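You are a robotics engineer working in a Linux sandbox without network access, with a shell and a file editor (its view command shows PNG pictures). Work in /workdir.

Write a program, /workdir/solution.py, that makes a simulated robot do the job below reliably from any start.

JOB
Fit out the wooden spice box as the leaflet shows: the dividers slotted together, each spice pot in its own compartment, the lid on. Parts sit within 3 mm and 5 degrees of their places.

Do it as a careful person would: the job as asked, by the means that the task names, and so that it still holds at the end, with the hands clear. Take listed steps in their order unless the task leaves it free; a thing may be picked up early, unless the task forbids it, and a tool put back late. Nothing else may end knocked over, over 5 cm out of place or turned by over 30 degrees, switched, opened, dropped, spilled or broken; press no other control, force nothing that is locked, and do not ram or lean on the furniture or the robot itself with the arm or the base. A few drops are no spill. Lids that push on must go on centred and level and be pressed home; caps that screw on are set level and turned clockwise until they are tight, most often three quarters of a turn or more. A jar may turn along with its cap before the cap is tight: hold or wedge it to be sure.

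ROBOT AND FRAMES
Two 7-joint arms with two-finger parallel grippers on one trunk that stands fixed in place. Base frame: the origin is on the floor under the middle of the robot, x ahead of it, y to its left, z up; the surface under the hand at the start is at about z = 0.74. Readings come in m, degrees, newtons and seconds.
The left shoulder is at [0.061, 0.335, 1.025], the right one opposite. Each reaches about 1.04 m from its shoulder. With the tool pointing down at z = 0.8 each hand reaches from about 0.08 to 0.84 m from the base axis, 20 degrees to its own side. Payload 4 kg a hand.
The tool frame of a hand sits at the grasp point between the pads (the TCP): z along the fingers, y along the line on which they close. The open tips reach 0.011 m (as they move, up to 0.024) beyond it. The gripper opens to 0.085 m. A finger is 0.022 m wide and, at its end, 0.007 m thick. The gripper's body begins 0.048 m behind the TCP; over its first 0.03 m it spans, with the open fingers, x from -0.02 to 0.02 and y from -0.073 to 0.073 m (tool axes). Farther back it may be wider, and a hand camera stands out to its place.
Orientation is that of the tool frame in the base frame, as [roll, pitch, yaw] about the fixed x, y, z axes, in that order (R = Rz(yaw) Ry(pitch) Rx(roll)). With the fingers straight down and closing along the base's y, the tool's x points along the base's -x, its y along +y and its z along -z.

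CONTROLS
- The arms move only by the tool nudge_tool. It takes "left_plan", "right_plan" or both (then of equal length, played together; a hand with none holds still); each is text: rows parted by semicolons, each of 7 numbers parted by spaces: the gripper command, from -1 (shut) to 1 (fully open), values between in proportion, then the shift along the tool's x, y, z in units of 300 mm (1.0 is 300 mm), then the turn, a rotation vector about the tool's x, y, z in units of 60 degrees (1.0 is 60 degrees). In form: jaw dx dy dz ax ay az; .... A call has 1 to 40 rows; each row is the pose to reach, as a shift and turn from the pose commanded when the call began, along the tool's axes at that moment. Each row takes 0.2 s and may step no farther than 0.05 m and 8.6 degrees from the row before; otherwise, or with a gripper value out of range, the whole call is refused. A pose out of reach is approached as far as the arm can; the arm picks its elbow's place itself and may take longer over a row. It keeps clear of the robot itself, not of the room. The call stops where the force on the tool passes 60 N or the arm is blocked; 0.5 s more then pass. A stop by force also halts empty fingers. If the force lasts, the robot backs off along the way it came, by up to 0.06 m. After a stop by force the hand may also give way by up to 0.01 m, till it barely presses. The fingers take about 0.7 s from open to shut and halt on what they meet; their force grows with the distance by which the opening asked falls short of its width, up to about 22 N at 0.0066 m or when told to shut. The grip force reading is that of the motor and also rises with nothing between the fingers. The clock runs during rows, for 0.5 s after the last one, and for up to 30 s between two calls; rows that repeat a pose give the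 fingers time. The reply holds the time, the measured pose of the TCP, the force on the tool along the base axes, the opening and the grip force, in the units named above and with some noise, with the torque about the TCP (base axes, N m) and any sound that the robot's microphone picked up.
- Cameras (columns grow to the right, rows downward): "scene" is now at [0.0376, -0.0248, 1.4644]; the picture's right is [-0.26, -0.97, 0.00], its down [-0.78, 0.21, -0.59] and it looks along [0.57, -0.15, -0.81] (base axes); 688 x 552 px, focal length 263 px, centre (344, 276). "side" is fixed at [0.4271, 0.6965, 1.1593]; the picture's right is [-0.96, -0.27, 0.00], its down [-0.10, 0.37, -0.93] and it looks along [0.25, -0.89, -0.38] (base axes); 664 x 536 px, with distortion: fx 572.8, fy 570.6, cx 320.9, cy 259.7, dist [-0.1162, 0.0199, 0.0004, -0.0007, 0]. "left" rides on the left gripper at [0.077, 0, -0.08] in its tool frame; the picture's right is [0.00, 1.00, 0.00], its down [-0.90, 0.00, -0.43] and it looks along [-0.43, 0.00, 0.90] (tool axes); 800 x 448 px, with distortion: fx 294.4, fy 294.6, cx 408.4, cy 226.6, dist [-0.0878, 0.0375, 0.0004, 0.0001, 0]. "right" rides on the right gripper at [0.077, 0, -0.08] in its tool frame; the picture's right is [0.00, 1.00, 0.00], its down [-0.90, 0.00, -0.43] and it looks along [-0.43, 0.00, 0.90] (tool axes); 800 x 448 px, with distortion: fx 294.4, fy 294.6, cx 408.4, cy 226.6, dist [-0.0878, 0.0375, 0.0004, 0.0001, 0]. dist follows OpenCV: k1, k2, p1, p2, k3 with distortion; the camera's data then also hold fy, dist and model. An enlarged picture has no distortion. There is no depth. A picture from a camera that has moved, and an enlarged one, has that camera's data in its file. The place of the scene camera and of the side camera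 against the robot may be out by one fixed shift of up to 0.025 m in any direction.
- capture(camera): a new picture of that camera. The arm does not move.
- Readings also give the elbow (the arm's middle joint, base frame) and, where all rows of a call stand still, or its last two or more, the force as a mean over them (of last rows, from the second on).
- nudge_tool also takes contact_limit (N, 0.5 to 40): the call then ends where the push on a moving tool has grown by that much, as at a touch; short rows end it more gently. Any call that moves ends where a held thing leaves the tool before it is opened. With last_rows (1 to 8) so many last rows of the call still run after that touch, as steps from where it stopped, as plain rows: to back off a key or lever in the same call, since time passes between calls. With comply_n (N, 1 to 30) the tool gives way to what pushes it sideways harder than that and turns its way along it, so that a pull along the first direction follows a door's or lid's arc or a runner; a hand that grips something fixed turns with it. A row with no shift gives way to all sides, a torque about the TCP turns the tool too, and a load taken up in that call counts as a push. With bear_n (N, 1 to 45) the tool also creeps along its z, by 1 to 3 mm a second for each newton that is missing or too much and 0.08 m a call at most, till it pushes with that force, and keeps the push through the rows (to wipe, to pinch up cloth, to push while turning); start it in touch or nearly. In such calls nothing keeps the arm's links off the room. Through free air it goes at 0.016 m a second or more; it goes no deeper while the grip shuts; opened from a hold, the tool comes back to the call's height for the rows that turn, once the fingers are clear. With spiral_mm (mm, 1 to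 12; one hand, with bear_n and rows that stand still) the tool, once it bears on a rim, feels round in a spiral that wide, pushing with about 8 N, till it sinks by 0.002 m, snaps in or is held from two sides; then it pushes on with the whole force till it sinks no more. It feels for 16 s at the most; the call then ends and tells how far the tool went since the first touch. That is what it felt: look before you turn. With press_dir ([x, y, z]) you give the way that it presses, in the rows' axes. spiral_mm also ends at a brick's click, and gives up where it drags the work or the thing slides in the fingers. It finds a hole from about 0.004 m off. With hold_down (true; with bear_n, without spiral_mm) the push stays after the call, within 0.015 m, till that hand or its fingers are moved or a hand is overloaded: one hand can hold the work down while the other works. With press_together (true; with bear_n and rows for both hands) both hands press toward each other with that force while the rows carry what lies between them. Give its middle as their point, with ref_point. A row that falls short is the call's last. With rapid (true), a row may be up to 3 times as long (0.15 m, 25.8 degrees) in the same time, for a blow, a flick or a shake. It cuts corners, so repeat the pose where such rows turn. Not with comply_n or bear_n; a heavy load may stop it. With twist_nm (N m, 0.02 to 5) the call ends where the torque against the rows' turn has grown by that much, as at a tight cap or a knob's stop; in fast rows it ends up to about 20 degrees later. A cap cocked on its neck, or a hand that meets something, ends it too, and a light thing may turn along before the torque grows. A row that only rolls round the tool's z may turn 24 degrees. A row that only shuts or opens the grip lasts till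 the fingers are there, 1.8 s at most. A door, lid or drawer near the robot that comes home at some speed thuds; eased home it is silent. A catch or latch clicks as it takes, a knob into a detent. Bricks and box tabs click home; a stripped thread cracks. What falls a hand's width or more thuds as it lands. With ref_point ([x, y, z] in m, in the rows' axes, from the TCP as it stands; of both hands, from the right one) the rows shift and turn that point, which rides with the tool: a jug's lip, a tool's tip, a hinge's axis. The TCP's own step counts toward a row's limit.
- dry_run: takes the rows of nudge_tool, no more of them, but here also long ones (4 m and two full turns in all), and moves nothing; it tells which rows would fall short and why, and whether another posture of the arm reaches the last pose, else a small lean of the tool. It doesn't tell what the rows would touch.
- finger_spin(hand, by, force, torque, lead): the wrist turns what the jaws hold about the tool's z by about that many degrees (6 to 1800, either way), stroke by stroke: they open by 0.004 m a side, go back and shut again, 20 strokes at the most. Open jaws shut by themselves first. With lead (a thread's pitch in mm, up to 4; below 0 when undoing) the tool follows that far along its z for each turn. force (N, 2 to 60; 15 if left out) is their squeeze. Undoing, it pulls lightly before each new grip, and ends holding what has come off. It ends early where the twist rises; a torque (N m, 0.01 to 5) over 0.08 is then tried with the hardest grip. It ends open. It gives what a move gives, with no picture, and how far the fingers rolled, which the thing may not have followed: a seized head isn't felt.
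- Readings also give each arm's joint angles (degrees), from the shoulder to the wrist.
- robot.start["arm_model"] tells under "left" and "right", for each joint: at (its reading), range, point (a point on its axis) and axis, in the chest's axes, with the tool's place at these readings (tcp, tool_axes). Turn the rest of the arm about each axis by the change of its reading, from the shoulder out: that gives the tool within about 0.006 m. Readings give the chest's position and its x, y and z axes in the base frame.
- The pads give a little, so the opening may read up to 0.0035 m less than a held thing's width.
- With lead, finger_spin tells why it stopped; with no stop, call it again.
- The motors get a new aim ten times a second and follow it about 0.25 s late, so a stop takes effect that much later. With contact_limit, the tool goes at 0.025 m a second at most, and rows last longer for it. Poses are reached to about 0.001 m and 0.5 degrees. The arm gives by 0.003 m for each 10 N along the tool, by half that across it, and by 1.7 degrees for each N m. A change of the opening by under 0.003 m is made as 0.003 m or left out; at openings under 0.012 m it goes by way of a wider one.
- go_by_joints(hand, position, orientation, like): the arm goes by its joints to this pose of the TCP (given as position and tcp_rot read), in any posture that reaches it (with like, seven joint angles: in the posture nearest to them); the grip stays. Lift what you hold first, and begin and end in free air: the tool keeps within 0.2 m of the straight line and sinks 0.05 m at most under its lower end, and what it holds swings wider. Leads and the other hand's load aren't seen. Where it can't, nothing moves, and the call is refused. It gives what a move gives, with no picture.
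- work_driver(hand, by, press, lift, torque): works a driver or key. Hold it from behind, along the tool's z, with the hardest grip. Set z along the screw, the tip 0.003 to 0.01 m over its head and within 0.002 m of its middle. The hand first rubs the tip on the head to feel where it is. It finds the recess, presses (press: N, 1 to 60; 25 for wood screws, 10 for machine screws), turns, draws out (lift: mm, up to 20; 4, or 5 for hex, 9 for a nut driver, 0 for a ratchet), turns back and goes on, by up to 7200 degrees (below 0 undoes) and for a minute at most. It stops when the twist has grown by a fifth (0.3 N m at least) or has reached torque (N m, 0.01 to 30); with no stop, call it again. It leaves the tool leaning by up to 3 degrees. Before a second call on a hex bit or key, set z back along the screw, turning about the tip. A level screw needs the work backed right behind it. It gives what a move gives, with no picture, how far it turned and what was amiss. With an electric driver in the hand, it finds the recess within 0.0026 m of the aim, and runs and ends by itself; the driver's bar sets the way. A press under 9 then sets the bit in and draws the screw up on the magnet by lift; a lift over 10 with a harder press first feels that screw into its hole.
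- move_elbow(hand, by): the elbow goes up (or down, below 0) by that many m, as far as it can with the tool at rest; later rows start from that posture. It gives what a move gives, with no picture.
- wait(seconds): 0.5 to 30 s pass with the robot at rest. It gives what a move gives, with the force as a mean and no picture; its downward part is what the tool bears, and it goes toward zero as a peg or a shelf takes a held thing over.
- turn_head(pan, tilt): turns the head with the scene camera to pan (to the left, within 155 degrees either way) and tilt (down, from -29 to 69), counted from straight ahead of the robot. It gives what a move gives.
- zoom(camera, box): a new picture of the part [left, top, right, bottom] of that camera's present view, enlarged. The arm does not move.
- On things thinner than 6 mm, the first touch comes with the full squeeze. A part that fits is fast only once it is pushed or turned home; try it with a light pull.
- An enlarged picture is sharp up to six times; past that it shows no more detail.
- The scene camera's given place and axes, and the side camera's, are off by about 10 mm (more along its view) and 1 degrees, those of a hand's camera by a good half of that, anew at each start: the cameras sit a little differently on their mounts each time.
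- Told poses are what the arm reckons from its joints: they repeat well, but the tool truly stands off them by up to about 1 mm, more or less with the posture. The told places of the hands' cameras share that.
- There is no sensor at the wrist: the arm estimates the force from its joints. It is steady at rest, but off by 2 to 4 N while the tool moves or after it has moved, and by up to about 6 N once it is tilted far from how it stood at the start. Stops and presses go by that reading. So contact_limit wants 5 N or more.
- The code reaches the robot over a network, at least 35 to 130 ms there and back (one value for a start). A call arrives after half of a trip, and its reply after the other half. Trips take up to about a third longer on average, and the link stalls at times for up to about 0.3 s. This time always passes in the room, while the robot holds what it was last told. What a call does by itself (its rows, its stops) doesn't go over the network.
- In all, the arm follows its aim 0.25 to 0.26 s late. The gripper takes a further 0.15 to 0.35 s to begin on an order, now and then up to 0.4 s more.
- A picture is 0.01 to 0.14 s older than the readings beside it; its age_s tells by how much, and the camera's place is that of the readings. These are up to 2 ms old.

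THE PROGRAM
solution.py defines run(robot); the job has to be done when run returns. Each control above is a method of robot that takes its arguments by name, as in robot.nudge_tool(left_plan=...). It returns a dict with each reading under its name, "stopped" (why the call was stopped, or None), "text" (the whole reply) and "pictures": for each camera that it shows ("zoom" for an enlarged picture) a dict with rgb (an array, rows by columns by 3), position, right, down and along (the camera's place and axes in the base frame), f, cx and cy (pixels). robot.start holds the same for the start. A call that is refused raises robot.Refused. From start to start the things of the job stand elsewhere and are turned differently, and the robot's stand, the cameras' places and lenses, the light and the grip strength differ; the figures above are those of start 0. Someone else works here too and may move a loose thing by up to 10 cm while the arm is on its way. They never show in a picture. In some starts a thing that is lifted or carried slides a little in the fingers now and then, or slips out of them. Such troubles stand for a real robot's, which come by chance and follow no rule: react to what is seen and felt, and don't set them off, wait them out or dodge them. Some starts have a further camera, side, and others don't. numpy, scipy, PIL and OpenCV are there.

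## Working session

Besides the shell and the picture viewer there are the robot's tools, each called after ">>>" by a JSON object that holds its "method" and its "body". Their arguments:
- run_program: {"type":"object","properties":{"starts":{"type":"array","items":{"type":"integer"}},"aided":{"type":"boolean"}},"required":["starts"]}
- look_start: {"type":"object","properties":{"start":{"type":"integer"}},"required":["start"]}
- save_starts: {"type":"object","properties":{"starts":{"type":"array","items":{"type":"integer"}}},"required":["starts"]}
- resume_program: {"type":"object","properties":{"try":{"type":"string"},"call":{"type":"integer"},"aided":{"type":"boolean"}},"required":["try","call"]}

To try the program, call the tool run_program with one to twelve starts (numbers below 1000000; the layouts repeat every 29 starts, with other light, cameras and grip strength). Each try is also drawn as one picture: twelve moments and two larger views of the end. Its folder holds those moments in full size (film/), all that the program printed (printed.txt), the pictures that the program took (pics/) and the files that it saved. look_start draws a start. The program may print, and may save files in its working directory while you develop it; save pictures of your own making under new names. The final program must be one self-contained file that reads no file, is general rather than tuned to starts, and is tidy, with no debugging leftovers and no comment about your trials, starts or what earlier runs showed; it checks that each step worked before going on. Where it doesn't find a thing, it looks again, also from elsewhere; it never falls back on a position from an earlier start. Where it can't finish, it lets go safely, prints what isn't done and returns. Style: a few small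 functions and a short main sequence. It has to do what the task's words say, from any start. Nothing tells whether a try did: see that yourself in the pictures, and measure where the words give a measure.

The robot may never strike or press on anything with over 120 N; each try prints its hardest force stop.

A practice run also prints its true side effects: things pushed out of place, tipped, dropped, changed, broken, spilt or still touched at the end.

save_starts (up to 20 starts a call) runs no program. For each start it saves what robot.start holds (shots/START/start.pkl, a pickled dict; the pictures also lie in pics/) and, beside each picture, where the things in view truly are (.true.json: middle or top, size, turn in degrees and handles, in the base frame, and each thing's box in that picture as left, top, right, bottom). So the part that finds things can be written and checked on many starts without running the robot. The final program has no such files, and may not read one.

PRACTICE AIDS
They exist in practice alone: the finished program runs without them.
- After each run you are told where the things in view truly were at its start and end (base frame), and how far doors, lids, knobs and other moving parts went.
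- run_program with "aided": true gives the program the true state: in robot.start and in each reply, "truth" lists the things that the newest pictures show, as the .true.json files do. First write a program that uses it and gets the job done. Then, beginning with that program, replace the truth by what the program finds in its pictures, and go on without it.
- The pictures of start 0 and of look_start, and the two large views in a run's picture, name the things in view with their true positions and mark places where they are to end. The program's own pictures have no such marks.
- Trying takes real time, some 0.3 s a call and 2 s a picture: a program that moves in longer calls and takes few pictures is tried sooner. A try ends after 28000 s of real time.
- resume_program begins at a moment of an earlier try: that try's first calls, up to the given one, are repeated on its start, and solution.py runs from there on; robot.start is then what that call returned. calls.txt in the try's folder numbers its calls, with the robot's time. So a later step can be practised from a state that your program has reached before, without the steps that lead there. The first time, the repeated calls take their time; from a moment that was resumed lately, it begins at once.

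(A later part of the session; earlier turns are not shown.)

>>> {"method": "run_program", "body": {"starts": [14,17,22,25,26,27,7,8], "aided": true}}

```text
start 14: the program ran to its end; ended at 1191 s after 778 calls; force stops 0; side effects: none; picture: runs/025_start14/film.png
truly, at the start (base frame, m): spice box middle [0.662, 0.044, 0.774], turned -90.0 degrees; slotted divider middle [0.46, 0.267, 0.77], turned -57.0 degrees; slotted divider middle [0.489, 0.286, 0.77], turned -57.0 degrees; slotted divider middle [0.517, 0.304, 0.77], turned -57.0 degrees; slotted divider middle [0.545, 0.323, 0.77], turned -57.0 degrees; turmeric pot middle [0.775, -0.405, 0.765], turned 149.0 degrees; chilli pot middle [0.707, -0.257, 0.765], turned -95.0 degrees; coriander pot middle [0.4, 0.011, 0.765], turned 7.0 degrees; cardamom pot middle [0.592, -0.277, 0.765], turned -32.0 degrees; salt pot middle [0.63, -0.376, 0.765], turned -170.0 degrees; mustard pot middle [0.426, -0.166, 0.765], turned 30.0 degrees; cumin pot middle [0.439, -0.26, 0.765], turned -101.0 degrees; rock salt pot middle [0.752, -0.137, 0.765], turned -177.0 degrees; mace pot middle [0.541, -0.369, 0.765], turned -127.0 degrees; glazed lid middle [0.807, 0.339, 0.758], turned -88.0 degrees; divider rest middle [0.503, 0.295, 0.752], turned -57.0 degrees
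truly, at the end (base frame, m): spice box middle [0.667, 0.044, 0.774], turned -88.0 degrees; slotted divider middle [0.669, 0.011, 0.768], turned 2.0 degrees; slotted divider middle [0.701, 0.045, 0.768], turned -88.0 degrees; slotted divider middle [0.666, 0.076, 0.768], turned 2.0 degrees; slotted divider middle [0.634, 0.043, 0.768], turned -88.0 degrees; turmeric pot middle [0.731, 0.112, 0.774], turned 178.0 degrees; chilli pot middle [0.733, 0.045, 0.774], turned -75.0 degrees; coriander pot middle [0.735, -0.02, 0.774], turned -6.0 degrees; cardamom pot middle [0.665, 0.11, 0.774], turned -15.0 degrees; salt pot middle [0.667, 0.045, 0.774], turned 145.0 degrees; mustard pot middle [0.677, -0.022, 0.783], turned 37.0 degrees; cumin pot middle [0.439, -0.26, 0.765], turned -101.0 degrees; rock salt pot middle [0.752, -0.137, 0.765], turned -177.0 degrees; mace pot middle [0.541, -0.369, 0.765], turned -127.0 degrees; glazed lid middle [0.807, 0.339, 0.758], turned -88.0 degrees; divider rest middle [0.501, 0.294, 0.752], turned -56.0 degrees
56 divider with its slots up: it slid in the fingers
294 salt: injected drop
296 salt: it is not where it should be
308 salt: it is not to be seen
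390 mustard: it has moved
415 mustard: injected drop
417 mustard: it is not where it should be
475 mustard: the fingers can't get at it
487 mustard: it is not to be seen
542 mustard: the fingers can't get at it
554 mustard: it is not to be seen
602 mustard: it is not to be seen
672 mustard: it does not go home
692 mustard: it does not go home
777 mustard: it does not go home
777 Not finished: the mustard is not in its place. Still to go in: mustard, cumin, rock salt, mace, lid.
calls 778 robot s 1190.6 real s 1511

start 17: the program ran to its end; ended at 836 s after 592 calls; force stops 0; side effects: none; picture: runs/025_start17/film.png
truly, at the start (base frame, m): spice box middle [0.635, -0.021, 0.774], turned -83.0 degrees; slotted divider middle [0.439, 0.305, 0.77], turned -126.0 degrees; slotted divider middle [0.466, 0.285, 0.77], turned -126.0 degrees; slotted divider middle [0.493, 0.264, 0.77], turned -126.0 degrees; slotted divider middle [0.521, 0.244, 0.77], turned -126.0 degrees; turmeric pot middle [0.628, -0.351, 0.765], turned 122.0 degrees; chilli pot middle [0.713, -0.418, 0.765], turned 177.0 degrees; coriander pot middle [0.528, -0.214, 0.765], turned 73.0 degrees; cardamom pot middle [0.729, -0.273, 0.765], turned -57.0 degrees; salt pot middle [0.51, -0.393, 0.765], turned 62.0 degrees; mustard pot middle [0.801, 0.049, 0.765], turned -92.0 degrees; cumin pot middle [0.4, -0.027, 0.765], turned 11.0 degrees; rock salt pot middle [0.611, -0.212, 0.765], turned 179.0 degrees; mace pot middle [0.371, -0.209, 0.765], turned 98.0 degrees; glazed lid middle [0.838, 0.298, 0.758], turned -104.0 degrees; divider rest middle [0.48, 0.274, 0.752], turned -126.0 degrees
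truly, at the end (base frame, m): spice box middle [0.635, -0.021, 0.774], turned -83.0 degrees; slotted divider middle [0.631, 0.012, 0.768], turned 7.0 degrees; slotted divider middle [0.602, -0.024, 0.768], turned -83.0 degrees; slotted divider middle [0.638, -0.053, 0.768], turned 6.0 degrees; slotted divider middle [0.668, -0.017, 0.768], turned -83.0 degrees; turmeric pot middle [0.693, 0.052, 0.774], turned 144.0 degrees; chilli pot middle [0.701, -0.012, 0.774], turned -141.0 degrees; coriander pot middle [0.71, -0.078, 0.774], turned -23.0 degrees; cardamom pot middle [0.628, 0.046, 0.774], turned -41.0 degrees; salt pot middle [0.634, -0.02, 0.774], turned 99.0 degrees; mustard pot middle [0.642, -0.085, 0.774], turned -105.0 degrees; cumin pot middle [0.561, 0.037, 0.774], turned 8.0 degrees; rock salt pot middle [0.57, -0.028, 0.774], turned -169.0 degrees; mace pot middle [0.577, -0.092, 0.774], turned 134.0 degrees; glazed lid middle [0.635, -0.021, 0.82], turned -84.0 degrees; divider rest middle [0.479, 0.275, 0.752], turned -126.0 degrees
204 chilli: the grip missed
206 chilli: it is not where it should be
233 chilli: injected drop
235 chilli: it is not where it should be
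314 coriander: injected drop
316 coriander: it is not where it should be
328 coriander: it is not to be seen
591 The spice box is fitted out.
calls 592 robot s 836.1 real s 1126

start 22: the program ran to its end; ended at 773 s after 527 calls; force stops 0; side effects: none; picture: runs/025_start22/film.png
truly, at the start (base frame, m): spice box middle [0.678, 0.014, 0.774], turned -86.0 degrees; slotted divider middle [0.496, 0.304, 0.77], turned -107.0 degrees; slotted divider middle [0.529, 0.294, 0.77], turned -107.0 degrees; slotted divider middle [0.561, 0.284, 0.77], turned -107.0 degrees; slotted divider middle [0.594, 0.274, 0.77], turned -107.0 degrees; turmeric pot middle [0.622, -0.325, 0.765], turned 99.0 degrees; chilli pot middle [0.783, -0.262, 0.765], turned -38.0 degrees; coriander pot middle [0.592, -0.161, 0.765], turned -68.0 degrees; cardamom pot middle [0.686, -0.222, 0.765], turned -153.0 degrees; salt pot middle [0.744, -0.433, 0.765], turned 177.0 degrees; mustard pot middle [0.541, -0.297, 0.765], turned -150.0 degrees; cumin pot middle [0.461, -0.1, 0.765], turned -152.0 degrees; rock salt pot middle [0.776, -0.172, 0.765], turned -69.0 degrees; mace pot middle [0.488, 0.037, 0.765], turned -152.0 degrees; glazed lid middle [0.913, 0.31, 0.758], turned -66.0 degrees; divider rest middle [0.545, 0.289, 0.752], turned -107.0 degrees
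truly, at the end (base frame, m): spice box middle [0.678, 0.015, 0.774], turned -86.0 degrees; slotted divider middle [0.675, 0.047, 0.768], turned 4.0 degrees; slotted divider middle [0.645, 0.012, 0.768], turned -86.0 degrees; slotted divider middle [0.681, -0.018, 0.768], turned 4.0 degrees; slotted divider middle [0.711, 0.017, 0.768], turned -86.0 degrees; turmeric pot middle [0.74, 0.086, 0.774], turned 113.0 degrees; chilli pot middle [0.744, 0.019, 0.774], turned -23.0 degrees; coriander pot middle [0.749, -0.046, 0.774], turned -82.0 degrees; cardamom pot middle [0.675, 0.08, 0.774], turned 171.0 degrees; salt pot middle [0.678, 0.015, 0.774], turned -154.0 degrees; mustard pot middle [0.683, -0.052, 0.774], turned -140.0 degrees; cumin pot middle [0.609, 0.077, 0.774], turned -152.0 degrees; rock salt pot middle [0.613, 0.01, 0.774], turned -55.0 degrees; mace pot middle [0.616, -0.056, 0.774], turned -162.0 degrees; glazed lid middle [0.679, 0.014, 0.82], turned -86.0 degrees; divider rest middle [0.544, 0.289, 0.752], turned -107.0 degrees
215 coriander: injected drop
217 coriander: it is not where it should be
260 cardamom: injected drop
262 cardamom: it is not where it should be
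274 cardamom: it is not to be seen
526 The spice box is fitted out.
calls 527 robot s 773.1 real s 1030

start 25: the program ran to its end; ended at 1082 s after 690 calls; force stops 0; side effects: none; picture: runs/025_start25/film.png
truly, at the start (base frame, m): spice box middle [0.64, 0.02, 0.774], turned -90.0 degrees; slotted divider middle [0.486, 0.322, 0.77], turned -107.0 degrees; slotted divider middle [0.519, 0.312, 0.77], turned -107.0 degrees; slotted divider middle [0.551, 0.302, 0.77], turned -107.0 degrees; slotted divider middle [0.584, 0.293, 0.77], turned -107.0 degrees; turmeric pot middle [0.529, -0.289, 0.765], turned -169.0 degrees; chilli pot middle [0.711, -0.436, 0.765], turned -156.0 degrees; coriander pot middle [0.794, 0.095, 0.765], turned 99.0 degrees; cardamom pot middle [0.678, -0.336, 0.765], turned -98.0 degrees; salt pot middle [0.77, -0.252, 0.765], turned 158.0 degrees; mustard pot middle [0.413, 0.007, 0.765], turned 59.0 degrees; cumin pot middle [0.607, -0.19, 0.765], turned 5.0 degrees; rock salt pot middle [0.725, -0.144, 0.765], turned -64.0 degrees; mace pot middle [0.765, -0.336, 0.765], turned 26.0 degrees; glazed lid middle [0.882, 0.302, 0.758], turned 20.0 degrees; divider rest middle [0.535, 0.307, 0.752], turned -107.0 degrees
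truly, at the end (base frame, m): spice box middle [0.64, 0.02, 0.774], turned -90.0 degrees; slotted divider middle [0.64, 0.053, 0.768], turned 0.0 degrees; slotted divider middle [0.607, 0.02, 0.768], turned -90.0 degrees; slotted divider middle [0.64, -0.012, 0.768], turned 0.0 degrees; slotted divider middle [0.673, 0.02, 0.768], turned -90.0 degrees; turmeric pot middle [0.706, 0.087, 0.774], turned -155.0 degrees; chilli pot middle [0.706, 0.021, 0.774], turned -126.0 degrees; coriander pot middle [0.707, -0.045, 0.774], turned -110.0 degrees; cardamom pot middle [0.641, 0.086, 0.774], turned -78.0 degrees; salt pot middle [0.641, 0.02, 0.774], turned 173.0 degrees; mustard pot middle [0.639, -0.046, 0.774], turned 54.0 degrees; cumin pot middle [0.575, 0.087, 0.774], turned 20.0 degrees; rock salt pot middle [0.575, 0.02, 0.774], turned -54.0 degrees; mace pot middle [0.576, -0.046, 0.774], turned 45.0 degrees; glazed lid middle [0.641, 0.021, 0.82], turned 0.0 degrees; divider rest middle [0.535, 0.307, 0.752], turned -107.0 degrees
226 coriander: injected drop
228 coriander: it is not where it should be
240 coriander: it is not to be seen
295 coriander: the fingers can't get at it
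307 coriander: it is not to be seen
359 coriander: the fingers can't get at it
371 coriander: it is not to be seen
418 coriander: it is not to be seen
542 mustard: injected drop
544 mustard: it is not where it should be
689 The spice box is fitted out.
calls 690 robot s 1081.9 real s 1370

start 26: the program ran to its end; ended at 1238 s after 795 calls; force stops 0; side effects: none; picture: runs/025_start26/film.png
truly, at the start (base frame, m): spice box middle [0.707, 0.035, 0.774], turned 1.0 degrees; slotted divider middle [0.507, 0.265, 0.77], turned -77.0 degrees; slotted divider middle [0.54, 0.273, 0.77], turned -77.0 degrees; slotted divider middle [0.573, 0.28, 0.77], turned -77.0 degrees; slotted divider middle [0.606, 0.288, 0.77], turned -77.0 degrees; turmeric pot middle [0.522, -0.076, 0.765], turned -28.0 degrees; chilli pot middle [0.805, -0.237, 0.765], turned 15.0 degrees; coriander pot middle [0.77, -0.16, 0.765], turned 89.0 degrees; cardamom pot middle [0.705, -0.372, 0.765], turned 72.0 degrees; salt pot middle [0.41, -0.124, 0.765], turned -29.0 degrees; mustard pot middle [0.506, 0.082, 0.765], turned 128.0 degrees; cumin pot middle [0.681, -0.223, 0.765], turned -70.0 degrees; rock salt pot middle [0.478, -0.271, 0.765], turned -28.0 degrees; mace pot middle [0.598, -0.308, 0.765], turned 82.0 degrees; glazed lid middle [0.877, 0.282, 0.758], turned 173.0 degrees; divider rest middle [0.556, 0.277, 0.752], turned -77.0 degrees
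truly, at the end (base frame, m): spice box middle [0.707, 0.036, 0.774], turned 1.0 degrees; slotted divider middle [0.707, 0.002, 0.768], turned 1.0 degrees; slotted divider middle [0.74, 0.036, 0.768], turned -89.0 degrees; slotted divider middle [0.707, 0.069, 0.768], turned 1.0 degrees; slotted divider middle [0.674, 0.035, 0.768], turned -89.0 degrees; turmeric pot middle [0.772, 0.103, 0.774], turned -16.0 degrees; chilli pot middle [0.773, 0.038, 0.774], turned 27.0 degrees; coriander pot middle [0.775, -0.027, 0.774], turned 97.0 degrees; cardamom pot middle [0.707, 0.101, 0.774], turned 98.0 degrees; salt pot middle [0.706, 0.035, 0.774], turned -13.0 degrees; mustard pot middle [0.708, -0.03, 0.774], turned -42.0 degrees; cumin pot middle [0.638, 0.1, 0.774], turned -53.0 degrees; rock salt pot middle [0.637, 0.031, 0.775], turned -91.0 degrees; mace pot middle [0.598, -0.308, 0.765], turned 82.0 degrees; glazed lid middle [0.877, 0.282, 0.758], turned 173.0 degrees; divider rest middle [0.556, 0.276, 0.752], turned -77.0 degrees
98 divider with its slots up: it does not go home
360 mustard: injected drop
362 mustard: it is not where it should be
374 mustard: it is not to be seen
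481 rock salt: injected drop
483 rock salt: it is not where it should be
495 rock salt: it is not to be seen
539 rock salt: the fingers can't get at it
551 rock salt: it is not to be seen
593 rock salt: the fingers can't get at it
605 rock salt: it is not to be seen
648 rock salt: the fingers can't get at it
660 rock salt: it is not to be seen
688 rock salt: the right arm stopped: stopped in row 3 (right hand): the held thing left the tool; the commanded pose is now the measured one
701 rock salt: it is not to be seen
741 rock salt: the right arm stopped: stopped in row 3 (right hand): the held thing left the tool; the commanded pose is now the measured one
754 rock salt: it is not to be seen
793 rock salt: the right arm stopped: stopped in row 3 (right hand): the held thing left the tool; the commanded pose is now the measured one
793 Not finished: the rock salt is not in its place. Still to go in: rock salt, mace, lid.
calls 795 robot s 1237.7 real s 1571

start 27: the program ran to its end; ended at 778 s after 565 calls; force stops 0; side effects: none; picture: runs/025_start27/film.png
truly, at the start (base frame, m): spice box middle [0.59, 0.02, 0.774], turned -90.0 degrees; slotted divider middle [0.409, 0.299, 0.77], turned -103.0 degrees; slotted divider middle [0.442, 0.291, 0.77], turned -103.0 degrees; slotted divider middle [0.475, 0.283, 0.77], turned -103.0 degrees; slotted divider middle [0.508, 0.275, 0.77], turned -103.0 degrees; turmeric pot middle [0.528, -0.148, 0.765], turned 70.0 degrees; chilli pot middle [0.743, -0.114, 0.765], turned 6.0 degrees; coriander pot middle [0.395, -0.085, 0.765], turned 97.0 degrees; cardamom pot middle [0.647, -0.32, 0.765], turned 1.0 degrees; salt pot middle [0.403, -0.241, 0.765], turned 81.0 degrees; mustard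 pot middle [0.56, -0.273, 0.765], turned -130.0 degrees; cumin pot middle [0.691, -0.426, 0.765], turned 96.0 degrees; rock salt pot middle [0.703, -0.206, 0.765], turned -9.0 degrees; mace pot middle [0.602, -0.421, 0.765], turned -46.0 degrees; glazed lid middle [0.825, 0.327, 0.758], turned -98.0 degrees; divider rest middle [0.459, 0.287, 0.752], turned -103.0 degrees
truly, at the end (base frame, m): spice box middle [0.59, 0.02, 0.774], turned -90.0 degrees; slotted divider middle [0.591, 0.053, 0.768], turned 0.0 degrees; slotted divider middle [0.557, 0.02, 0.768], turned -90.0 degrees; slotted divider middle [0.59, -0.012, 0.768], turned 0.0 degrees; slotted divider middle [0.623, 0.02, 0.768], turned -90.0 degrees; turmeric pot middle [0.657, 0.086, 0.774], turned 1.0 degrees; chilli pot middle [0.657, 0.021, 0.774], turned 17.0 degrees; coriander pot middle [0.657, -0.045, 0.774], turned 102.0 degrees; cardamom pot middle [0.591, 0.087, 0.774], turned 21.0 degrees; salt pot middle [0.59, 0.021, 0.774], turned 127.0 degrees; mustard pot middle [0.591, -0.044, 0.774], turned -119.0 degrees; cumin pot middle [0.524, 0.086, 0.774], turned 137.0 degrees; rock salt pot middle [0.525, 0.022, 0.774], turned 5.0 degrees; mace pot middle [0.525, -0.045, 0.774], turned -11.0 degrees; glazed lid middle [0.59, 0.02, 0.82], turned -90.0 degrees; divider rest middle [0.459, 0.287, 0.752], turned -103.0 degrees
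189 turmeric: injected drop
191 turmeric: it is not where it should be
218 turmeric: injected drop
220 turmeric: it is not where it should be
318 coriander: it is not to be seen
330 coriander: it is not to be seen
564 The spice box is fitted out.
calls 565 robot s 777.9 real s 1064

start 7: the program ran to its end; ended at 891 s after 610 calls; force stops 0; side effects: none; picture: runs/025_start7/film.png
truly, at the start (base frame, m): spice box middle [0.593, 0.02, 0.774], turned -89.0 degrees; slotted divider middle [0.485, 0.245, 0.77], turned -73.0 degrees; slotted divider middle [0.518, 0.255, 0.77], turned -73.0 degrees; slotted divider middle [0.55, 0.265, 0.77], turned -73.0 degrees; slotted divider middle [0.583, 0.275, 0.77], turned -73.0 degrees; turmeric pot middle [0.494, -0.182, 0.765], turned 70.0 degrees; chilli pot middle [0.726, -0.14, 0.765], turned -82.0 degrees; coriander pot middle [0.376, -0.151, 0.765], turned 126.0 degrees; cardamom pot middle [0.589, -0.347, 0.765], turned 25.0 degrees; salt pot middle [0.363, -0.32, 0.765], turned -68.0 degrees; mustard pot middle [0.694, -0.289, 0.765], turned 147.0 degrees; cumin pot middle [0.607, -0.224, 0.765], turned 159.0 degrees; rock salt pot middle [0.376, -0.236, 0.765], turned -98.0 degrees; mace pot middle [0.415, -0.038, 0.765], turned 51.0 degrees; glazed lid middle [0.803, 0.314, 0.758], turned 6.0 degrees; divider rest middle [0.534, 0.26, 0.752], turned -73.0 degrees
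truly, at the end (base frame, m): spice box middle [0.594, 0.02, 0.774], turned -89.0 degrees; slotted divider middle [0.594, -0.013, 0.768], turned 1.0 degrees; slotted divider middle [0.627, 0.021, 0.768], turned -89.0 degrees; slotted divider middle [0.593, 0.053, 0.768], turned 1.0 degrees; slotted divider middle [0.561, 0.019, 0.768], turned -89.0 degrees; turmeric pot middle [0.659, 0.087, 0.774], turned 76.0 degrees; chilli pot middle [0.659, 0.022, 0.774], turned 149.0 degrees; coriander pot middle [0.66, -0.044, 0.774], turned 147.0 degrees; cardamom pot middle [0.592, 0.086, 0.774], turned 64.0 degrees; salt pot middle [0.593, 0.021, 0.774], turned -6.0 degrees; mustard pot middle [0.595, -0.046, 0.774], turned 163.0 degrees; cumin pot middle [0.527, 0.084, 0.774], turned 175.0 degrees; rock salt pot middle [0.528, 0.018, 0.774], turned -47.0 degrees; mace pot middle [0.53, -0.048, 0.774], turned 47.0 degrees; glazed lid middle [0.594, 0.019, 0.82], turned 1.0 degrees; divider rest middle [0.534, 0.26, 0.752], turned -73.0 degrees
210 chilli: injected drop
212 chilli: it is not where it should be
226 chilli: it is not where it should be
333 cardamom: injected drop
335 cardamom: it is not where it should be
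347 cardamom: it is not to be seen
394 cardamom: it is not to be seen
609 The spice box is fitted out.
calls 610 robot s 891.2 real s 1185

start 8: the program ran to its end; ended at 759 s after 532 calls; force stops 0; side effects: none; picture: runs/025_start8/film.png
truly, at the start (base frame, m): spice box middle [0.656, 0.022, 0.774], turned -92.0 degrees; slotted divider middle [0.537, 0.315, 0.77], turned -84.0 degrees; slotted divider middle [0.57, 0.318, 0.77], turned -84.0 degrees; slotted divider middle [0.604, 0.322, 0.77], turned -84.0 degrees; slotted divider middle [0.638, 0.325, 0.77], turned -84.0 degrees; turmeric pot middle [0.406, -0.098, 0.765], turned 159.0 degrees; chilli pot middle [0.915, -0.322, 0.765], turned -93.0 degrees; coriander pot middle [0.474, 0.067, 0.765], turned -59.0 degrees; cardamom pot middle [0.727, -0.332, 0.765], turned -1.0 degrees; salt pot middle [0.633, -0.333, 0.765], turned -125.0 degrees; mustard pot middle [0.634, -0.138, 0.765], turned -73.0 degrees; cumin pot middle [0.745, -0.156, 0.765], turned -154.0 degrees; rock salt pot middle [0.75, -0.242, 0.765], turned 111.0 degrees; mace pot middle [0.469, -0.234, 0.765], turned -118.0 degrees; glazed lid middle [0.822, 0.306, 0.758], turned -87.0 degrees; divider rest middle [0.587, 0.32, 0.752], turned -84.0 degrees
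truly, at the end (base frame, m): spice box middle [0.656, 0.022, 0.774], turned -92.0 degrees; slotted divider middle [0.655, -0.01, 0.768], turned -2.0 degrees; slotted divider middle [0.689, 0.022, 0.768], turned -92.0 degrees; slotted divider middle [0.657, 0.056, 0.768], turned -2.0 degrees; slotted divider middle [0.623, 0.023, 0.768], turned -92.0 degrees; turmeric pot middle [0.724, 0.087, 0.774], turned 171.0 degrees; chilli pot middle [0.722, 0.021, 0.774], turned -70.0 degrees; coriander pot middle [0.721, -0.047, 0.774], turned 155.0 degrees; cardamom pot middle [0.658, 0.088, 0.774], turned 17.0 degrees; salt pot middle [0.657, 0.022, 0.774], turned -107.0 degrees; mustard pot middle [0.655, -0.045, 0.774], turned -70.0 degrees; cumin pot middle [0.592, 0.09, 0.774], turned -141.0 degrees; rock salt pot middle [0.591, 0.025, 0.774], turned 124.0 degrees; mace pot middle [0.587, -0.042, 0.774], turned -96.0 degrees; glazed lid middle [0.656, 0.022, 0.82], turned -92.0 degrees; divider rest middle [0.586, 0.32, 0.752], turned -84.0 degrees
198 turmeric: it does not go home
235 chilli: injected drop
237 chilli: it is not where it should be
284 coriander: injected drop
286 coriander: it is not where it should be
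298 coriander: it is not to be seen
531 The spice box is fitted out.
calls 532 robot s 758.6 real s 1034
```

```bash
cd /workdir && cat nt.sh; X="pot \(tur\|chi\|cor\|car\|sal\|cum\|roc\|mac\|mus\)"; echo 17; ./nt.sh 025_start17 196 222 | grep -v "$X" | cut -c1-200; echo 26; ./nt.sh 025_start26 75 112 | cut -c1-200; echo 8; ./nt.sh 025_start8 180 212 | grep -v "$X"| cut -c1-200; echo 27;  ./nt.sh 025_start27 260 362 | grep -v " m " | cut -c1-170
```

```text
#!/bin/bash
# nt.sh run from to [exclude]
awk -v a=$2 -v b=$3 '$1>=a && $1<=b' runs/$1/notes.txt | grep -v "${4:-find_dividers}" | sed 's/slotted divider/div/; s/divider with its slots/div/; s/  */ /g' | cut -c1-165
17
198 t258 m pick RINGS [ 0.7124 -0.4175 0.7767] y0.0 0.47 1.00 [0.35 0.27 0. ] ~chilli pot d[-0.6 0.5] y177.0 t0 z0.791
200 t259 m pick RINGS [ 0.7125 -0.4175 0.7767] y0.0 0.47 1.00 [ 0.03 -0.06 0. ] ~chilli pot d[-0.5 0.5] y177.0 t0 z0.791
204 PRINT chilli: the grip missed
206 t269 m inspect RINGS NONE [ 0.7119 -0.4179 0.7767] y0.0 0.07 0.17 ~chilli pot d[-52.1 -45.9] y178.0 t0 z0.791
206 PRINT chilli: it is not where it should be
220 t285 m inspect RINGS [ 0.7631 -0.3719 0.7767] y0.0 0.95 1.00 [-0.25 -0.5 0. ] ~chilli pot d[-0.9 0.1] y178.0 t0 z0.791
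26
75 t103 m pick STRIP [0.6066 0.2884 0.7888] y-76.9 0.64 0.95 [0.23 0.36 0. ] ~div d[0.6 0.4] y-77.0 t0 z0.789
79 t108 m check_hold HELD_STRIP [0.6056 0.2881 0.7888] y-76.6 0.43 0.95 [-0.82 -0.56 0. ] ~div d[0.6 0.1] y-77.0 t0 z0.789
79 t108 hold [0.6056 0.2881 0.7888] y-76.6 [ 0.36 -0.92 0. 0. -0. 4.85] ~div d[0.6 0.1] y-77.0 t0 z0.789
83 t112 m check_hold HELD_STRIP [0.6758 0.0343 0.8616] y-88.2 0.43 0.91 [0.06 0.11 0. ] ~div d[0.8 0.3] y-88.0 t0 z0.862
83 t112 hold [0.6758 0.0343 0.8616] y-88.2 [-0.1 0.07 0. 0. -0. -0.07] ~div d[0.8 0.3] y-88.0 t0 z0.862
84 t112 m measure_box BOX [0.7083 0.036 0.8099] y1.6 0.53 0.92 [1.42 1.03 1.97] ~spice box d[1.3 1. ] y1.0 t0 z0.808
86 t115 entry [0.675 0.0353 0.8506] y-88.6 [-0.3 -0.3 23.6 0. 0. -3. ] ~div d[-0. 0.3] y-88.0 t0 z0.862
87 t116 entered [0.6749 0.0345 0.8384] y-88.6 [ 0.6 -0.4 11.4 -0. -1.7 -3. ] ~div d[-0.1 -0.5] y-88.0 t0 z0.862
89 t116 m check_hold HELD_STRIP [0.6753 0.0347 0.8385] y-88.7 0.42 0.93 [ 0.18 0.23 -0. ] ~div d[ 0.3 -0.3] y-89.0 t0 z0.839
89 t116 hold [0.6753 0.0347 0.8385] y-88.7 [-0.23 0.19 0. 0. 0. -2.08] ~div d[ 0.3 -0.3] y-89.0 t0 z0.839
90 t119 seat [0.6747 0.0339 0.8166] y-88.5 [ 1.1 -0.6 27.7 0. 1.7 -1.3] ~div d[-0.3 -1.1] y-89.0 t0 z0.839
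90 t119 trouble it does not go home [0.6747 0.04 0.8195] y-88.7 ~div d[-0.3 5. ] y-89.0 t0 z0.839
98 PRINT div up: it does not go home
102 t136 m inspect STRIP [0.6065 0.2883 0.7889] y-77.0 0.79 0.99 [-0.33 -0.13 -0.11] ~div d[0.5 0.3] y-77.0 t0 z0.789
105 t139 m pick STRIP [0.6062 0.2879 0.7889] y-77.0 0.66 0.80 [-0.31 -0.38 0. ] ~div d[ 0.2 -0.1] y-77.0 t0 z0.789
107 t141 m pick STRIP [0.6062 0.2882 0.7889] y-77.0 0.67 0.83 [0.02 0.24 0. ] ~div d[0.2 0.2] y-77.0 t0 z0.789
111 t145 m check_hold HELD_STRIP [0.6064 0.2881 0.7889] y-76.9 0.43 0.99 [ 0.04 -0.42 -0. ] ~div d[0.4 0.1] y-77.0 t0 z0.789
111 t145 hold [0.6064 0.2881 0.7889] y-76.9 [ 0.42 -0.05 0. 0. -0. 1.91] ~div d[0.4 0.1] y-77.0 t0 z0.789
8
183 t234 m measure_box BOX [0.6556 0.0222 0.8084] y-1.6 0.37 0.97 [ 0.28 -0.13 -0.03] ~spice box d[-0.4 0.2] y-92.0 t0 z0.808
190 t240 entry [0.7084 0.0803 0.8539] y8.7 [-15.6 -3.9 31.1 -3.1 -3.5 4.8] ~turmeric pot d[8.4 6.3] y167.0 t1 z0.875
191 t242 seat [0.7101 0.0812 0.8221] y9.1 [-13.8 -3.2 36. 3.2 -14. 11.3] ~turmeric pot d[10.1 7.2] y167.0 t1 z0.875
191 t242 trouble it does not go home [0.7051 0.0798 0.8492] y8.9 ~turmeric pot d[5.1 5.8] y167.0 t1 z0.875
198 PRINT turmeric: it does not go home
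202 t271 m inspect RINGS [ 0.4037 -0.0989 0.7767] y0.0 0.91 1.00 [0.02 0.66 0. ] ~turmeric pot d[-0.3 0.1] y162.0 t0 z0.791
204 t273 m pick RINGS [ 0.4032 -0.099 0.7767] y0.0 0.43 0.97 [-0.47 -0.13 0. ] ~turmeric pot d[-0.8 -0. ] y162.0 t0 z0.791
206 t274 m pick RINGS [ 0.4036 -0.0992 0.7767] y0.0 0.44 0.99 [ 0.39 -0.19 0. ] ~turmeric pot d[-0.4 -0.2] y162.0 t0 z0.791
211 t284 m measure_box BOX [0.6559 0.022 0.8085] y-1.5 0.33 0.97 [ 0.6 -0.29 0.02] ~spice box d[-0.1 0. ] y-92.0 t0 z0.808
27
270 t358 pot chilli [ 0.7433 -0.1125 0.7767] y0.0 0.16 ~chilli pot d[0.3 1.5] y6.0 t0 z0.791
270 t358 pot rock salt [ 0.7038 -0.2043 0.7767] y0.0 0.11 ~rock salt pot d[0.8 1.7] y-9.0 t0 z0.791
270 t358 pot cardamom [ 0.6473 -0.3195 0.7767] y0.0 0.04 ~cardamom pot d[0.3 0.5] y1.0 t0 z0.791
270 t358 pot mustard [ 0.5618 -0.2723 0.7767] y0.0 0.08 ~mustard pot d[1.8 0.7] y-130.0 t0 z0.791
270 t358 pot mace [ 0.6043 -0.4206 0.7767] y0.0 0.06 ~mace pot d[2.3 0.4] y-46.0 t0 z0.791
270 t358 pot cumin [ 0.6922 -0.4276 0.7767] y0.0 0.09 ~cumin pot d[ 1.2 -1.6] y96.0 t0 z0.791
270 t358 pot turmeric [ 0.7513 -0.3375 0.7767] y0.0 0.08 ~turmeric pot d[2.3 0.5] y-19.0 t0 z0.791
283 t375 entry [0.6569 0.0867 0.848 ] y20.2 [ 0. -0.5 25.4 -1.1 2.1 -0.1] ~turmeric pot d[1.9 0.7] y1.0 t0 z0.873
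284 t380 seat [0.6576 0.087 0.7858] y20.2 [ 0.8 -0.4 -0.1 1.5 -0.4 1.4] ~turmeric pot d[2.6 1. ] y1.0 t0 z0.873
288 t385 DONE turmeric [0.658 0.0874 0.7859] y20.2 [1.3 0.3 0. ] ~turmeric pot d[1. 1.4] y1.0 t0 z0.8
301 t401 entry [0.6559 0.0213 0.8476] y10.3 [-0.4 0.3 25.2 0. 0. 2.5] ~chilli pot d[-0.1 1.3] y16.0 t0 z0.874
302 t405 seat [0.6571 0.0211 0.7853] y10.3 [ 0.7 -0. -0.4 1.6 -3.5 3.3] ~chilli pot d[1.1 1.1] y16.0 t0 z0.874
306 t410 DONE chilli [0.657 0.0216 0.7857] y10.2 [0.6 0.5 0. ] ~chilli pot d[0. 0.6] y17.0 t0 z0.8
318 t424 pot turmeric [0.6584 0.0889 0.7857] y0.0 -0.08 ~turmeric pot d[1.4 2.9] y1.0 t0 z0.8
318 t424 pot chilli [0.6564 0.0209 0.7857] y0.0 -0.09 ~chilli pot d[-0.6 -0.1] y17.0 t0 z0.8
318 t424 pot cardamom [ 0.6469 -0.3204 0.7767] y0.0 0.04 ~cardamom pot d[-0.1 -0.4] y1.0 t0 z0.791
318 t424 pot rock salt [ 0.704 -0.2047 0.7767] y0.0 0.11 ~rock salt pot d[1. 1.3] y-9.0 t0 z0.791
318 t424 pot mustard [ 0.562 -0.2727 0.7767] y0.0 0.08 ~mustard pot d[2. 0.3] y-130.0 t0 z0.791
318 t424 pot salt [ 0.404 -0.2407 0.7767] y0.0 0.12 ~salt pot d[1. 0.3] y81.0 t0 z0.791
318 t424 pot mace [ 0.6036 -0.4207 0.7767] y0.0 0.04 ~mace pot d[1.6 0.3] y-46.0 t0 z0.791
318 t424 pot cumin [ 0.693 -0.4269 0.7767] y0.0 0.07 ~cumin pot d[ 2. -0.9] y96.0 t0 z0.791
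318 PRINT coriander: it is not to be seen
330 t438 pot turmeric [0.6584 0.0879 0.7857] y0.0 -0.09 ~turmeric pot d[1.4 1.9] y1.0 t0 z0.8
330 t438 pot chilli [0.6574 0.0219 0.7857] y0.0 -0.10 ~chilli pot d[0.4 0.9] y17.0 t0 z0.8
330 t438 pot rock salt [ 0.7042 -0.2051 0.7767] y0.0 0.09 ~rock salt pot d[1.2 0.9] y-9.0 t0 z0.791
330 t438 pot cardamom [ 0.6467 -0.3198 0.7767] y0.0 0.03 ~cardamom pot d[-0.3 0.2] y1.0 t0 z0.791
330 t438 pot mustard [ 0.5622 -0.2731 0.7767] y0.0 0.09 ~mustard pot d[ 2.2 -0.1] y-130.0 t0 z0.791
330 t438 pot salt [ 0.4042 -0.2401 0.7767] y0.0 0.17 ~salt pot d[1.2 0.9] y81.0 t0 z0.791
330 t438 pot mace [ 0.6043 -0.4204 0.7767] y0.0 0.05 ~mace pot d[2.3 0.6] y-46.0 t0 z0.791
330 t438 pot cumin [ 0.6921 -0.427 0.7767] y0.0 0.09 ~cumin pot d[ 1.1 -1. ] y96.0 t0 z0.791
330 PRINT coriander: it is not to be seen
342 t452 pot turmeric [0.6584 0.0869 0.7857] y0.0 -0.10 ~turmeric pot d[1.4 0.9] y1.0 t0 z0.8
342 t452 pot chilli [0.6564 0.0219 0.7857] y0.0 -0.08 ~chilli pot d[-0.6 0.9] y17.0 t0 z0.8
342 t452 pot rock salt [ 0.7036 -0.2052 0.7767] y0.0 0.08 ~rock salt pot d[0.6 0.8] y-9.0 t0 z0.791
342 t452 pot coriander [ 0.3962 -0.0843 0.7767] y0.0 0.04 ~coriander pot d[1.2 0.7] y97.0 t0 z0.791
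342 t452 pot salt [ 0.4051 -0.2406 0.7767] y0.0 0.09 ~salt pot d[2.1 0.4] y81.0 t0 z0.791
342 t452 pot mustard [ 0.5606 -0.2729 0.7767] y0.0 0.05 ~mustard pot d[0.6 0.1] y-130.0 t0 z0.791
342 t452 pot mace [ 0.6044 -0.42 0.7767] y0.0 0.11 ~mace pot d[2.4 1. ] y-46.0 t0 z0.791
342 t452 pot cardamom [ 0.6486 -0.3189 0.7767] y0.0 0.04 ~cardamom pot d[1.6 1.1] y1.0 t0 z0.791
342 t452 pot cumin [ 0.6936 -0.4259 0.7767] y0.0 0.17 ~cumin pot d[2.6 0.1] y96.0 t0 z0.791
350 t470 fallen coriander [ 0.3955 -0.0845 0.7634] y0.0 0.44 0.84 [ 0.397 -0.084 0.757 -0.007 -0.039 0.999] 0.38 ~coriander pot d[0.5 0.5] y97.0 t0 z0.791
```

```bash
cd /workdir && X="pot \(tur\|chi\|cor\|car\|sal\|cum\|roc\|mac\)"; echo 14; ./nt.sh 025_start14 414 780 | grep -v "$X" | cut -c1-190; echo 26; ./nt.sh 025_start26 480 795 | grep "fallen" | cut -c1-190
```

```text
14
415 PRINT mustard: injected drop
417 t586 m inspect RINGS NONE [ 0.4577 -0.097 0.7767] y0.0 0.02 0.23 ~cumin pot d[ 18.7 163. ] y-101.0 t0 z0.791
417 PRINT mustard: it is not where it should be
437 t620 fallen mustard [ 0.6699 -0.0188 0.7699] y0.0 0.25 40.39 [ 0.66 -0.025 0.776 0.999 0.036 0.031] 0.27 ~mustard pot d[2.9 5.2] y94.0 t90 z0.809
444 t638 grip fallen [0.6708 0.001 0.8186] y88.3 0.01 0.00 [0.0004 0.0015 0.0145] ~div d[ 8.8 -10. ] y0.0 t180 z0.787
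460 t671 grip fallen [ 0.6697 -0.0222 0.8056] y88.5 0.05 0.06 [-0. 0.0011 0.0255] ~mustard pot d[2.7 1.8] y94.0 t90 z0.809
471 t693 grip fallen [ 0.6702 -0.0226 0.8251] y-1.7 0.04 0.00 [0.0005 0.0007 0.024 ] ~mustard pot d[3.2 1.4] y94.0 t90 z0.809
475 PRINT mustard: the fingers can't get at it
487 PRINT mustard: it is not to be seen
507 t745 fallen mustard [ 0.6696 -0.0143 0.7767] y0.0 0.24 46.03 [ 0.657 -0.019 0.777 0.999 0.006 -0.051] 0.26 ~mustard pot d[3.6 2.7] y-90.0 t90 z0.805
516 t766 grip fallen [0.671 0.0065 0.8204] y87.7 0.01 0.00 [0.0005 0.001 0.0108] ~div d[ 9. -5.5] y0.0 t180 z0.787
527 t790 grip fallen [ 0.6678 -0.0158 0.8093] y87.8 0.05 0.04 [-0.0016 0.0035 0.0219] ~mustard pot d[1.8 1.2] y-90.0 t90 z0.805
538 t811 grip fallen [ 0.6697 -0.019 0.8087] y-2.3 0.04 0.04 [0.0003 0.0003 0.0003] ~mustard pot d[ 3.7 -2. ] y-90.0 t90 z0.805
542 PRINT mustard: the fingers can't get at it
554 PRINT mustard: it is not to be seen
574 t866 fallen mustard [ 0.6746 -0.0194 0.7765] y0.0 0.33 88.52 [ 0.665 -0.019 0.777 0.998 0.001 -0.062] 0.28 ~mustard pot d[ 0.6 -0.4] y-92.0 t90 z0.806
581 t883 grip fallen [ 0.6671 -0.0189 0.8135] y88.2 0.04 0.04 [-0.0005 0.0002 0.0007] ~mustard pot d[-6.9 0.1] y-92.0 t90 z0.806
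588 t900 set down [ 0.6128 -0.3255 0.791 ] y0.4 ~mace pot d[71.8 43.5] y-127.0 t0 z0.791
602 PRINT mustard: it is not to be seen
622 t949 fallen mustard [ 0.6533 -0.3324 0.766 ] y0.0 0.38 89.97 [ 0.653 -0.325 0.768 0.045 -0.998 -0.036] 0.41 ~mustard pot d[0.3 0.6] y0.0 t90 z0.798
628 t967 grip fallen [ 0.6536 -0.3558 0.7826] y-89.7 0.01 0.01 [0.0001 0.0005 0. ] ~mustard pot d[ 0.6 -22.8] y0.0 t90 z0.798
635 t984 set down [ 0.6473 -0.3258 0.8017] y1.2 ~mustard pot d[-5.7 7.2] y0.0 t90 z0.798
649 t1004 pot mustard [ 0.6189 -0.3276 0.7767] y0.0 0.06 ~mustard pot d[ 1.9 -0.6] y14.0 t0 z0.791
651 t1008 m inspect RINGS [ 0.6168 -0.3269 0.7767] y0.0 0.86 0.98 [-2.15 0.7 0. ] ~mustard pot d[-0.2 0.1] y14.0 t0 z0.791
654 t1011 m pick RINGS [ 0.6169 -0.3269 0.7767] y0.0 0.47 0.96 [0.15 0.02 0. ] ~mustard pot d[-0.1 0.1] y14.0 t0 z0.791
656 t1012 m pick RINGS [ 0.6169 -0.3269 0.7767] y0.0 0.47 0.96 [-0.05 -0. 0. ] ~mustard pot d[-0.1 0.1] y14.0 t0 z0.791
661 t1021 m measure_box BOX [0.6601 0.0433 0.808 ] y2.2 0.56 0.99 [-1.52 -0.7 -0.1 ] ~spice box d[-6.9 -0.7] y-88.0 t0 z0.808
665 t1027 entry [ 0.6623 -0.0227 0.8474] y17.0 [-0.4 0.2 24.9 2.4 2.9 -2.3] ~mustard pot d[ 0.3 -0.7] y29.0 t0 z0.872
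666 t1030 seat [ 0.6634 -0.0222 0.8211] y17.0 [ 0.9 0.2 35.3 2.4 2.9 -2.3] ~mustard pot d[ 1.4 -0.2] y29.0 t0 z0.872
666 t1030 trouble it does not go home [ 0.6577 -0.0223 0.8488] y1.7 ~mustard pot d[-4.3 -0.3] y29.0 t0 z0.872
672 PRINT mustard: it does not go home
674 t1044 m inspect RINGS [ 0.6142 -0.3259 0.7767] y0.0 0.83 0.98 [-4.7 1.74 0. ] ~mustard pot d[0.2 0.1] y13.0 t0 z0.791
677 t1047 m pick RINGS [ 0.6143 -0.3259 0.7767] y0.0 0.49 0.97 [ 0.07 -0. 0. ] ~mustard pot d[0.3 0.1] y13.0 t0 z0.791
679 t1048 m pick RINGS [ 0.6143 -0.3259 0.7767] y0.0 0.49 0.97 [-0.03 -0.01 0. ] ~mustard pot d[0.3 0.1] y13.0 t0 z0.791
684 t1057 m measure_box BOX [0.6603 0.0433 0.8079] y2.2 0.56 0.99 [-1.34 -0.66 -0.29] ~spice box d[-6.7 -0.7] y-88.0 t0 z0.808
685 t1058 entry [ 0.663 -0.0223 0.848 ] y17.3 [ 0. 0.3 25.7 -0.6 3.8 1. ] ~mustard pot d[-0. -0.3] y28.0 t0 z0.874
686 t1061 seat [ 0.664 -0.0226 0.8224] y17.3 [ 1.1 -0.3 36.8 -0.2 5.5 1. ] ~mustard pot d[ 1. -0.6] y28.0 t0 z0.874
686 t1061 trouble it does not go home [ 0.6592 -0.0227 0.8502] y2.4 ~mustard pot d[-3.8 -0.7] y28.0 t0 z0.874
692 PRINT mustard: it does not go home
694 t1076 m inspect RINGS [ 0.614 -0.3255 0.7767] y0.0 0.83 0.98 [-4.97 2.18 0. ] ~mustard pot d[-0. -0.5] y12.0 t0 z0.791
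696 t1078 m pick RINGS [ 0.6137 -0.3253 0.7767] y0.0 0.48 0.97 [-0.22 0.14 0. ] ~mustard pot d[-0.3 -0.3] y12.0 t0 z0.791
698 t1079 m pick RINGS [ 0.6137 -0.3254 0.7767] y0.0 0.49 0.97 [-0.01 -0.06 0. ] ~mustard pot d[-0.3 -0.4] y12.0 t0 z0.791
703 t1088 m measure_box BOX [0.6603 0.0431 0.808 ] y2.2 0.56 0.99 [-1.39 -0.84 -0.11] ~spice box d[-6.7 -0.9] y-88.0 t0 z0.808
706 t1092 entry [ 0.6632 -0.0224 0.8483] y17.3 [ 0.4 0.2 25.8 -1.1 2.1 1.5] ~mustard pot d[ 1.2 -0.4] y27.0 t0 z0.874
707 t1096 seat [ 0.6653 -0.023 0.7862] y17.3 [ 2.4 -1. 0.5 -2.4 -3. 1.5] ~mustard pot d[ 3.3 -1. ] y27.0 t0 z0.874
711 t1101 m inspect RINGS [ 0.6662 -0.0232 0.7857] y17.2 0.95 0.97 [ 3.43 -0.42 0. ] ~mustard pot d[ 0.2 -0.2] y28.0 t0 z0.8
711 t1101 DONE mustard [ 0.6662 -0.0232 0.7857] y17.2 [ 3.4 -0.4 0. ] ~mustard pot d[ 0.2 -0.2] y28.0 t0 z0.8
713 t1102 m inspect RINGS [ 0.6663 -0.0234 0.7857] y17.2 0.92 0.98 [ 0.13 -0.2 0. ] ~mustard pot d[ 0.3 -0.4] y28.0 t0 z0.8
716 t1106 m pick RINGS [ 0.666 -0.0235 0.7857] y17.2 0.43 0.91 [-0.34 -0.11 0. ] ~mustard pot d[ 0. -0.5] y28.0 t0 z0.8
718 t1107 m pick RINGS [ 0.6661 -0.0235 0.7857] y17.2 0.43 0.89 [0.1 0.02 0. ] ~mustard pot d[ 0.1 -0.5] y28.0 t0 z0.8
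723 t1115 m measure_box BOX [0.6601 0.0434 0.8082] y2.1 0.59 0.99 [-0.2 0.27 0.18] ~spice box d[-6.9 -0.6] y-88.0 t0 z0.808
725 t1118 entry [ 0.662 -0.0224 0.8478] y17.2 [-0.5 0.3 25.2 -0. -0. 0.4] ~mustard pot d[-1. 0.6] y28.0 t0 z0.875
726 t1122 seat [ 0.6649 -0.023 0.7868] y17.2 [ 2.2 -1.1 0.9 -0.9 -5.2 0.4] ~mustard pot d[ 1.9 -0. ] y28.0 t0 z0.875
730 t1126 m inspect RINGS [ 0.6671 -0.0229 0.7859] y17.1 0.95 0.97 [ 4.54 -0.36 0. ] ~mustard pot d[0.1 0.1] y25.0 t0 z0.8
730 t1126 DONE mustard [ 0.6671 -0.0229 0.7859] y17.1 [ 4.5 -0.4 0. ] ~mustard pot d[0.1 0.1] y25.0 t0 z0.8
732 t1128 m inspect RINGS [ 0.6667 -0.0231 0.7859] y17.1 0.92 0.98 [-0.39 -0.17 0. ] ~mustard pot d[-0.3 -0.1] y25.0 t0 z0.8
736 t1132 m pick RINGS [ 0.6671 -0.023 0.7859] y17.1 0.43 0.93 [0.35 0.09 0. ] ~mustard pot d[0.1 0. ] y25.0 t0 z0.8
738 t1133 m pick RINGS [ 0.667 -0.023 0.7859] y17.1 0.42 0.91 [-0.02 -0.04 0. ] ~mustard pot d[ 0. -0.] y25.0 t0 z0.8
743 t1141 m measure_box BOX [0.6603 0.0433 0.8081] y2.1 0.59 1.00 [ 0.2 -0.11 -0.08] ~spice box d[-6.7 -0.7] y-88.0 t0 z0.808
745 t1144 entry [ 0.6629 -0.0221 0.8473] y17.1 [ 0.3 0.4 24.8 -1.5 0.3 -0.7] ~mustard pot d[-0.1 -0.1] y25.0 t0 z0.874
746 t1148 seat [ 0.6657 -0.0223 0.7867] y17.1 [ 3. -0.5 0.8 -2.8 -6.6 -0.7] ~mustard pot d[ 2.7 -0.3] y25.0 t0 z0.874
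750 t1153 m inspect RINGS [ 0.6664 -0.0219 0.7858] y17.1 0.95 0.97 [3.67 0.8 0. ] ~mustard pot d[0.4 0.1] y23.0 t0 z0.8
750 t1153 DONE mustard [ 0.6664 -0.0219 0.7858] y17.1 [3.7 0.8 0. ] ~mustard pot d[0.4 0.1] y23.0 t0 z0.8
752 t1154 m inspect RINGS [ 0.6661 -0.022 0.7858] y17.1 0.92 0.97 [-0.31 -0.12 0. ] ~mustard pot d[0.1 0. ] y23.0 t0 z0.8
759 t1162 m pick RINGS [ 0.6663 -0.022 0.7858] y17.1 0.45 0.93 [ 0.21 -0.06 0. ] ~mustard pot d[ 0.3 -0. ] y23.0 t0 z0.8
763 t1165 m pick RINGS [ 0.6661 -0.022 0.7858] y17.1 0.42 0.90 [-0.18 0.04 0. ] ~mustard pot d[0.1 0. ] y23.0 t0 z0.8
768 t1173 m measure_box BOX [0.66 0.0432 0.8081] y2.2 0.58 0.99 [-0.23 -0.12 -0. ] ~spice box d[-7. -0.8] y-88.0 t0 z0.808
769 t1174 entry [ 0.662 -0.0231 0.8474] y17.1 [-0.6 -0.2 24.9 -0. -0. -0.6] ~mustard pot d[-2. -0.1] y23.0 t0 z0.874
770 t1177 seat [ 0.6631 -0.0226 0.8215] y17.1 [ 0.6 0. 35.6 4. -4.3 -1.8] ~mustard pot d[-0.9 0.4] y23.0 t0 z0.874
770 t1177 trouble it does not go home [ 0.6581 -0.0238 0.8493] y7.0 ~mustard pot d[-5.9 -0.8] y23.0 t0 z0.874
777 PRINT mustard: it does not go home
777 PRINT Not finished: the mustard is not in its place. Still to go in: mustard, cumin, rock salt, mace, lid.
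26
515 t715 fallen rock salt [0.6441 0.036 0.7786] y0.0 0.30 92.23 [ 0.652 0.039 0.77 -0.532 -0.045 0.845] 0.21 ~rock salt pot d[-0.9 0. ] y-75.0 t90 z0.812
523 t734 grip fallen [0.6387 0.0334 0.8247] y105.6 0.04 0.00 [ 0.0014 -0.0007 0.0093] ~rock salt pot d[-6.3 -2.6] y-75.0 t90 z0.812
535 t757 grip fallen [0.6669 0.0427 0.8111] y16.0 0.01 0.00 [0.0002 0.0003 0.0169] ~div d[-7.1 7.7] y-89.0 t1 z0.787
571 t810 fallen rock salt [0.6383 0.0318 0.7748] y0.0 0.32 89.47 [ 0.647 0.032 0.78 -0.67 0.025 0.742] 0.23 ~rock salt pot d[0.3 0.8] y-85.0 t90 z0.811
578 t827 grip fallen [0.6314 0.031 0.8292] y96.0 0.04 0.00 [ 0.0001 -0.0001 0.018 ] ~rock salt pot d[-6.6 0. ] y-85.0 t90 z0.811
589 t847 grip fallen [0.6621 0.0349 0.8109] y5.6 0.01 0.00 [0. 0.0006 0.0194] ~div d[-11.9 -0.1] y-89.0 t0 z0.787
625 t900 fallen rock salt [0.638 0.032 0.7753] y0.0 0.31 90.68 [ 0.647 0.031 0.783 -0.695 0.022 0.719] 0.21 ~rock salt pot d[-0. 1.] y-85.0 t90 z0.811
633 t918 grip fallen [0.6307 0.0319 0.8292] y95.4 0.04 0.00 [-0.0003 0.0006 0.0173] ~rock salt pot d[-7.3 0.9] y-85.0 t90 z0.811
644 t939 grip fallen [0.6619 0.0347 0.811 ] y5.5 0.01 0.00 [0.0003 0.0005 0.0194] ~div d[-12.1 -0.3] y-89.0 t0 z0.787
680 t992 fallen rock salt [0.6375 0.0324 0.7742] y0.0 0.25 56.78 [ 0.629 0.031 0.779 0.311 -0.213 0.926] 0.21 ~rock salt pot d[-0.5 1.4] y-85.0 t90 z0.811
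721 t1069 fallen rock salt [0.6373 0.0321 0.7775] y0.0 0.25 56.43 [ 0.63 0.031 0.777 0.999 0.049 -0.008] 0.26 ~rock salt pot d[-0.7 1.1] y-85.0 t90 z0.811
727 t1089 grip fallen [0.6148 0.0309 0.8319] y-179.4 0.01 0.00 [-0.0003 -0.001 0.0245] ~rock salt pot d[-23.2 -0.1] y-85.0 t90 z0.811
740 t1123 grip fallen [0.6475 0.0345 0.8109] y-179.9 0.05 0.04 [0.0044 0.0024 0.0217] ~rock salt pot d[9.5 3.5] y-85.0 t90 z0.811
774 t1180 fallen rock salt [0.6343 0.0327 0.7757] y0.0 0.24 56.18 [ 0.629 0.032 0.776 1. -0.005 -0.016] 0.26 ~rock salt pot d[-1.7 1.7] y-89.0 t90 z0.811
781 t1200 grip fallen [0.6129 0.0336 0.8319] y178.3 0.01 0.00 [0.0007 0.0002 0.0263] ~rock salt pot d[-23.1 2.6] y-89.0 t90 z0.811
792 t1232 grip fallen [0.6429 0.0317 0.8093] y178.1 0.05 0.04 [ 0.0027 -0.0008 0.022 ] ~rock salt pot d[6.9 0.7] y-89.0 t90 z0.811
```

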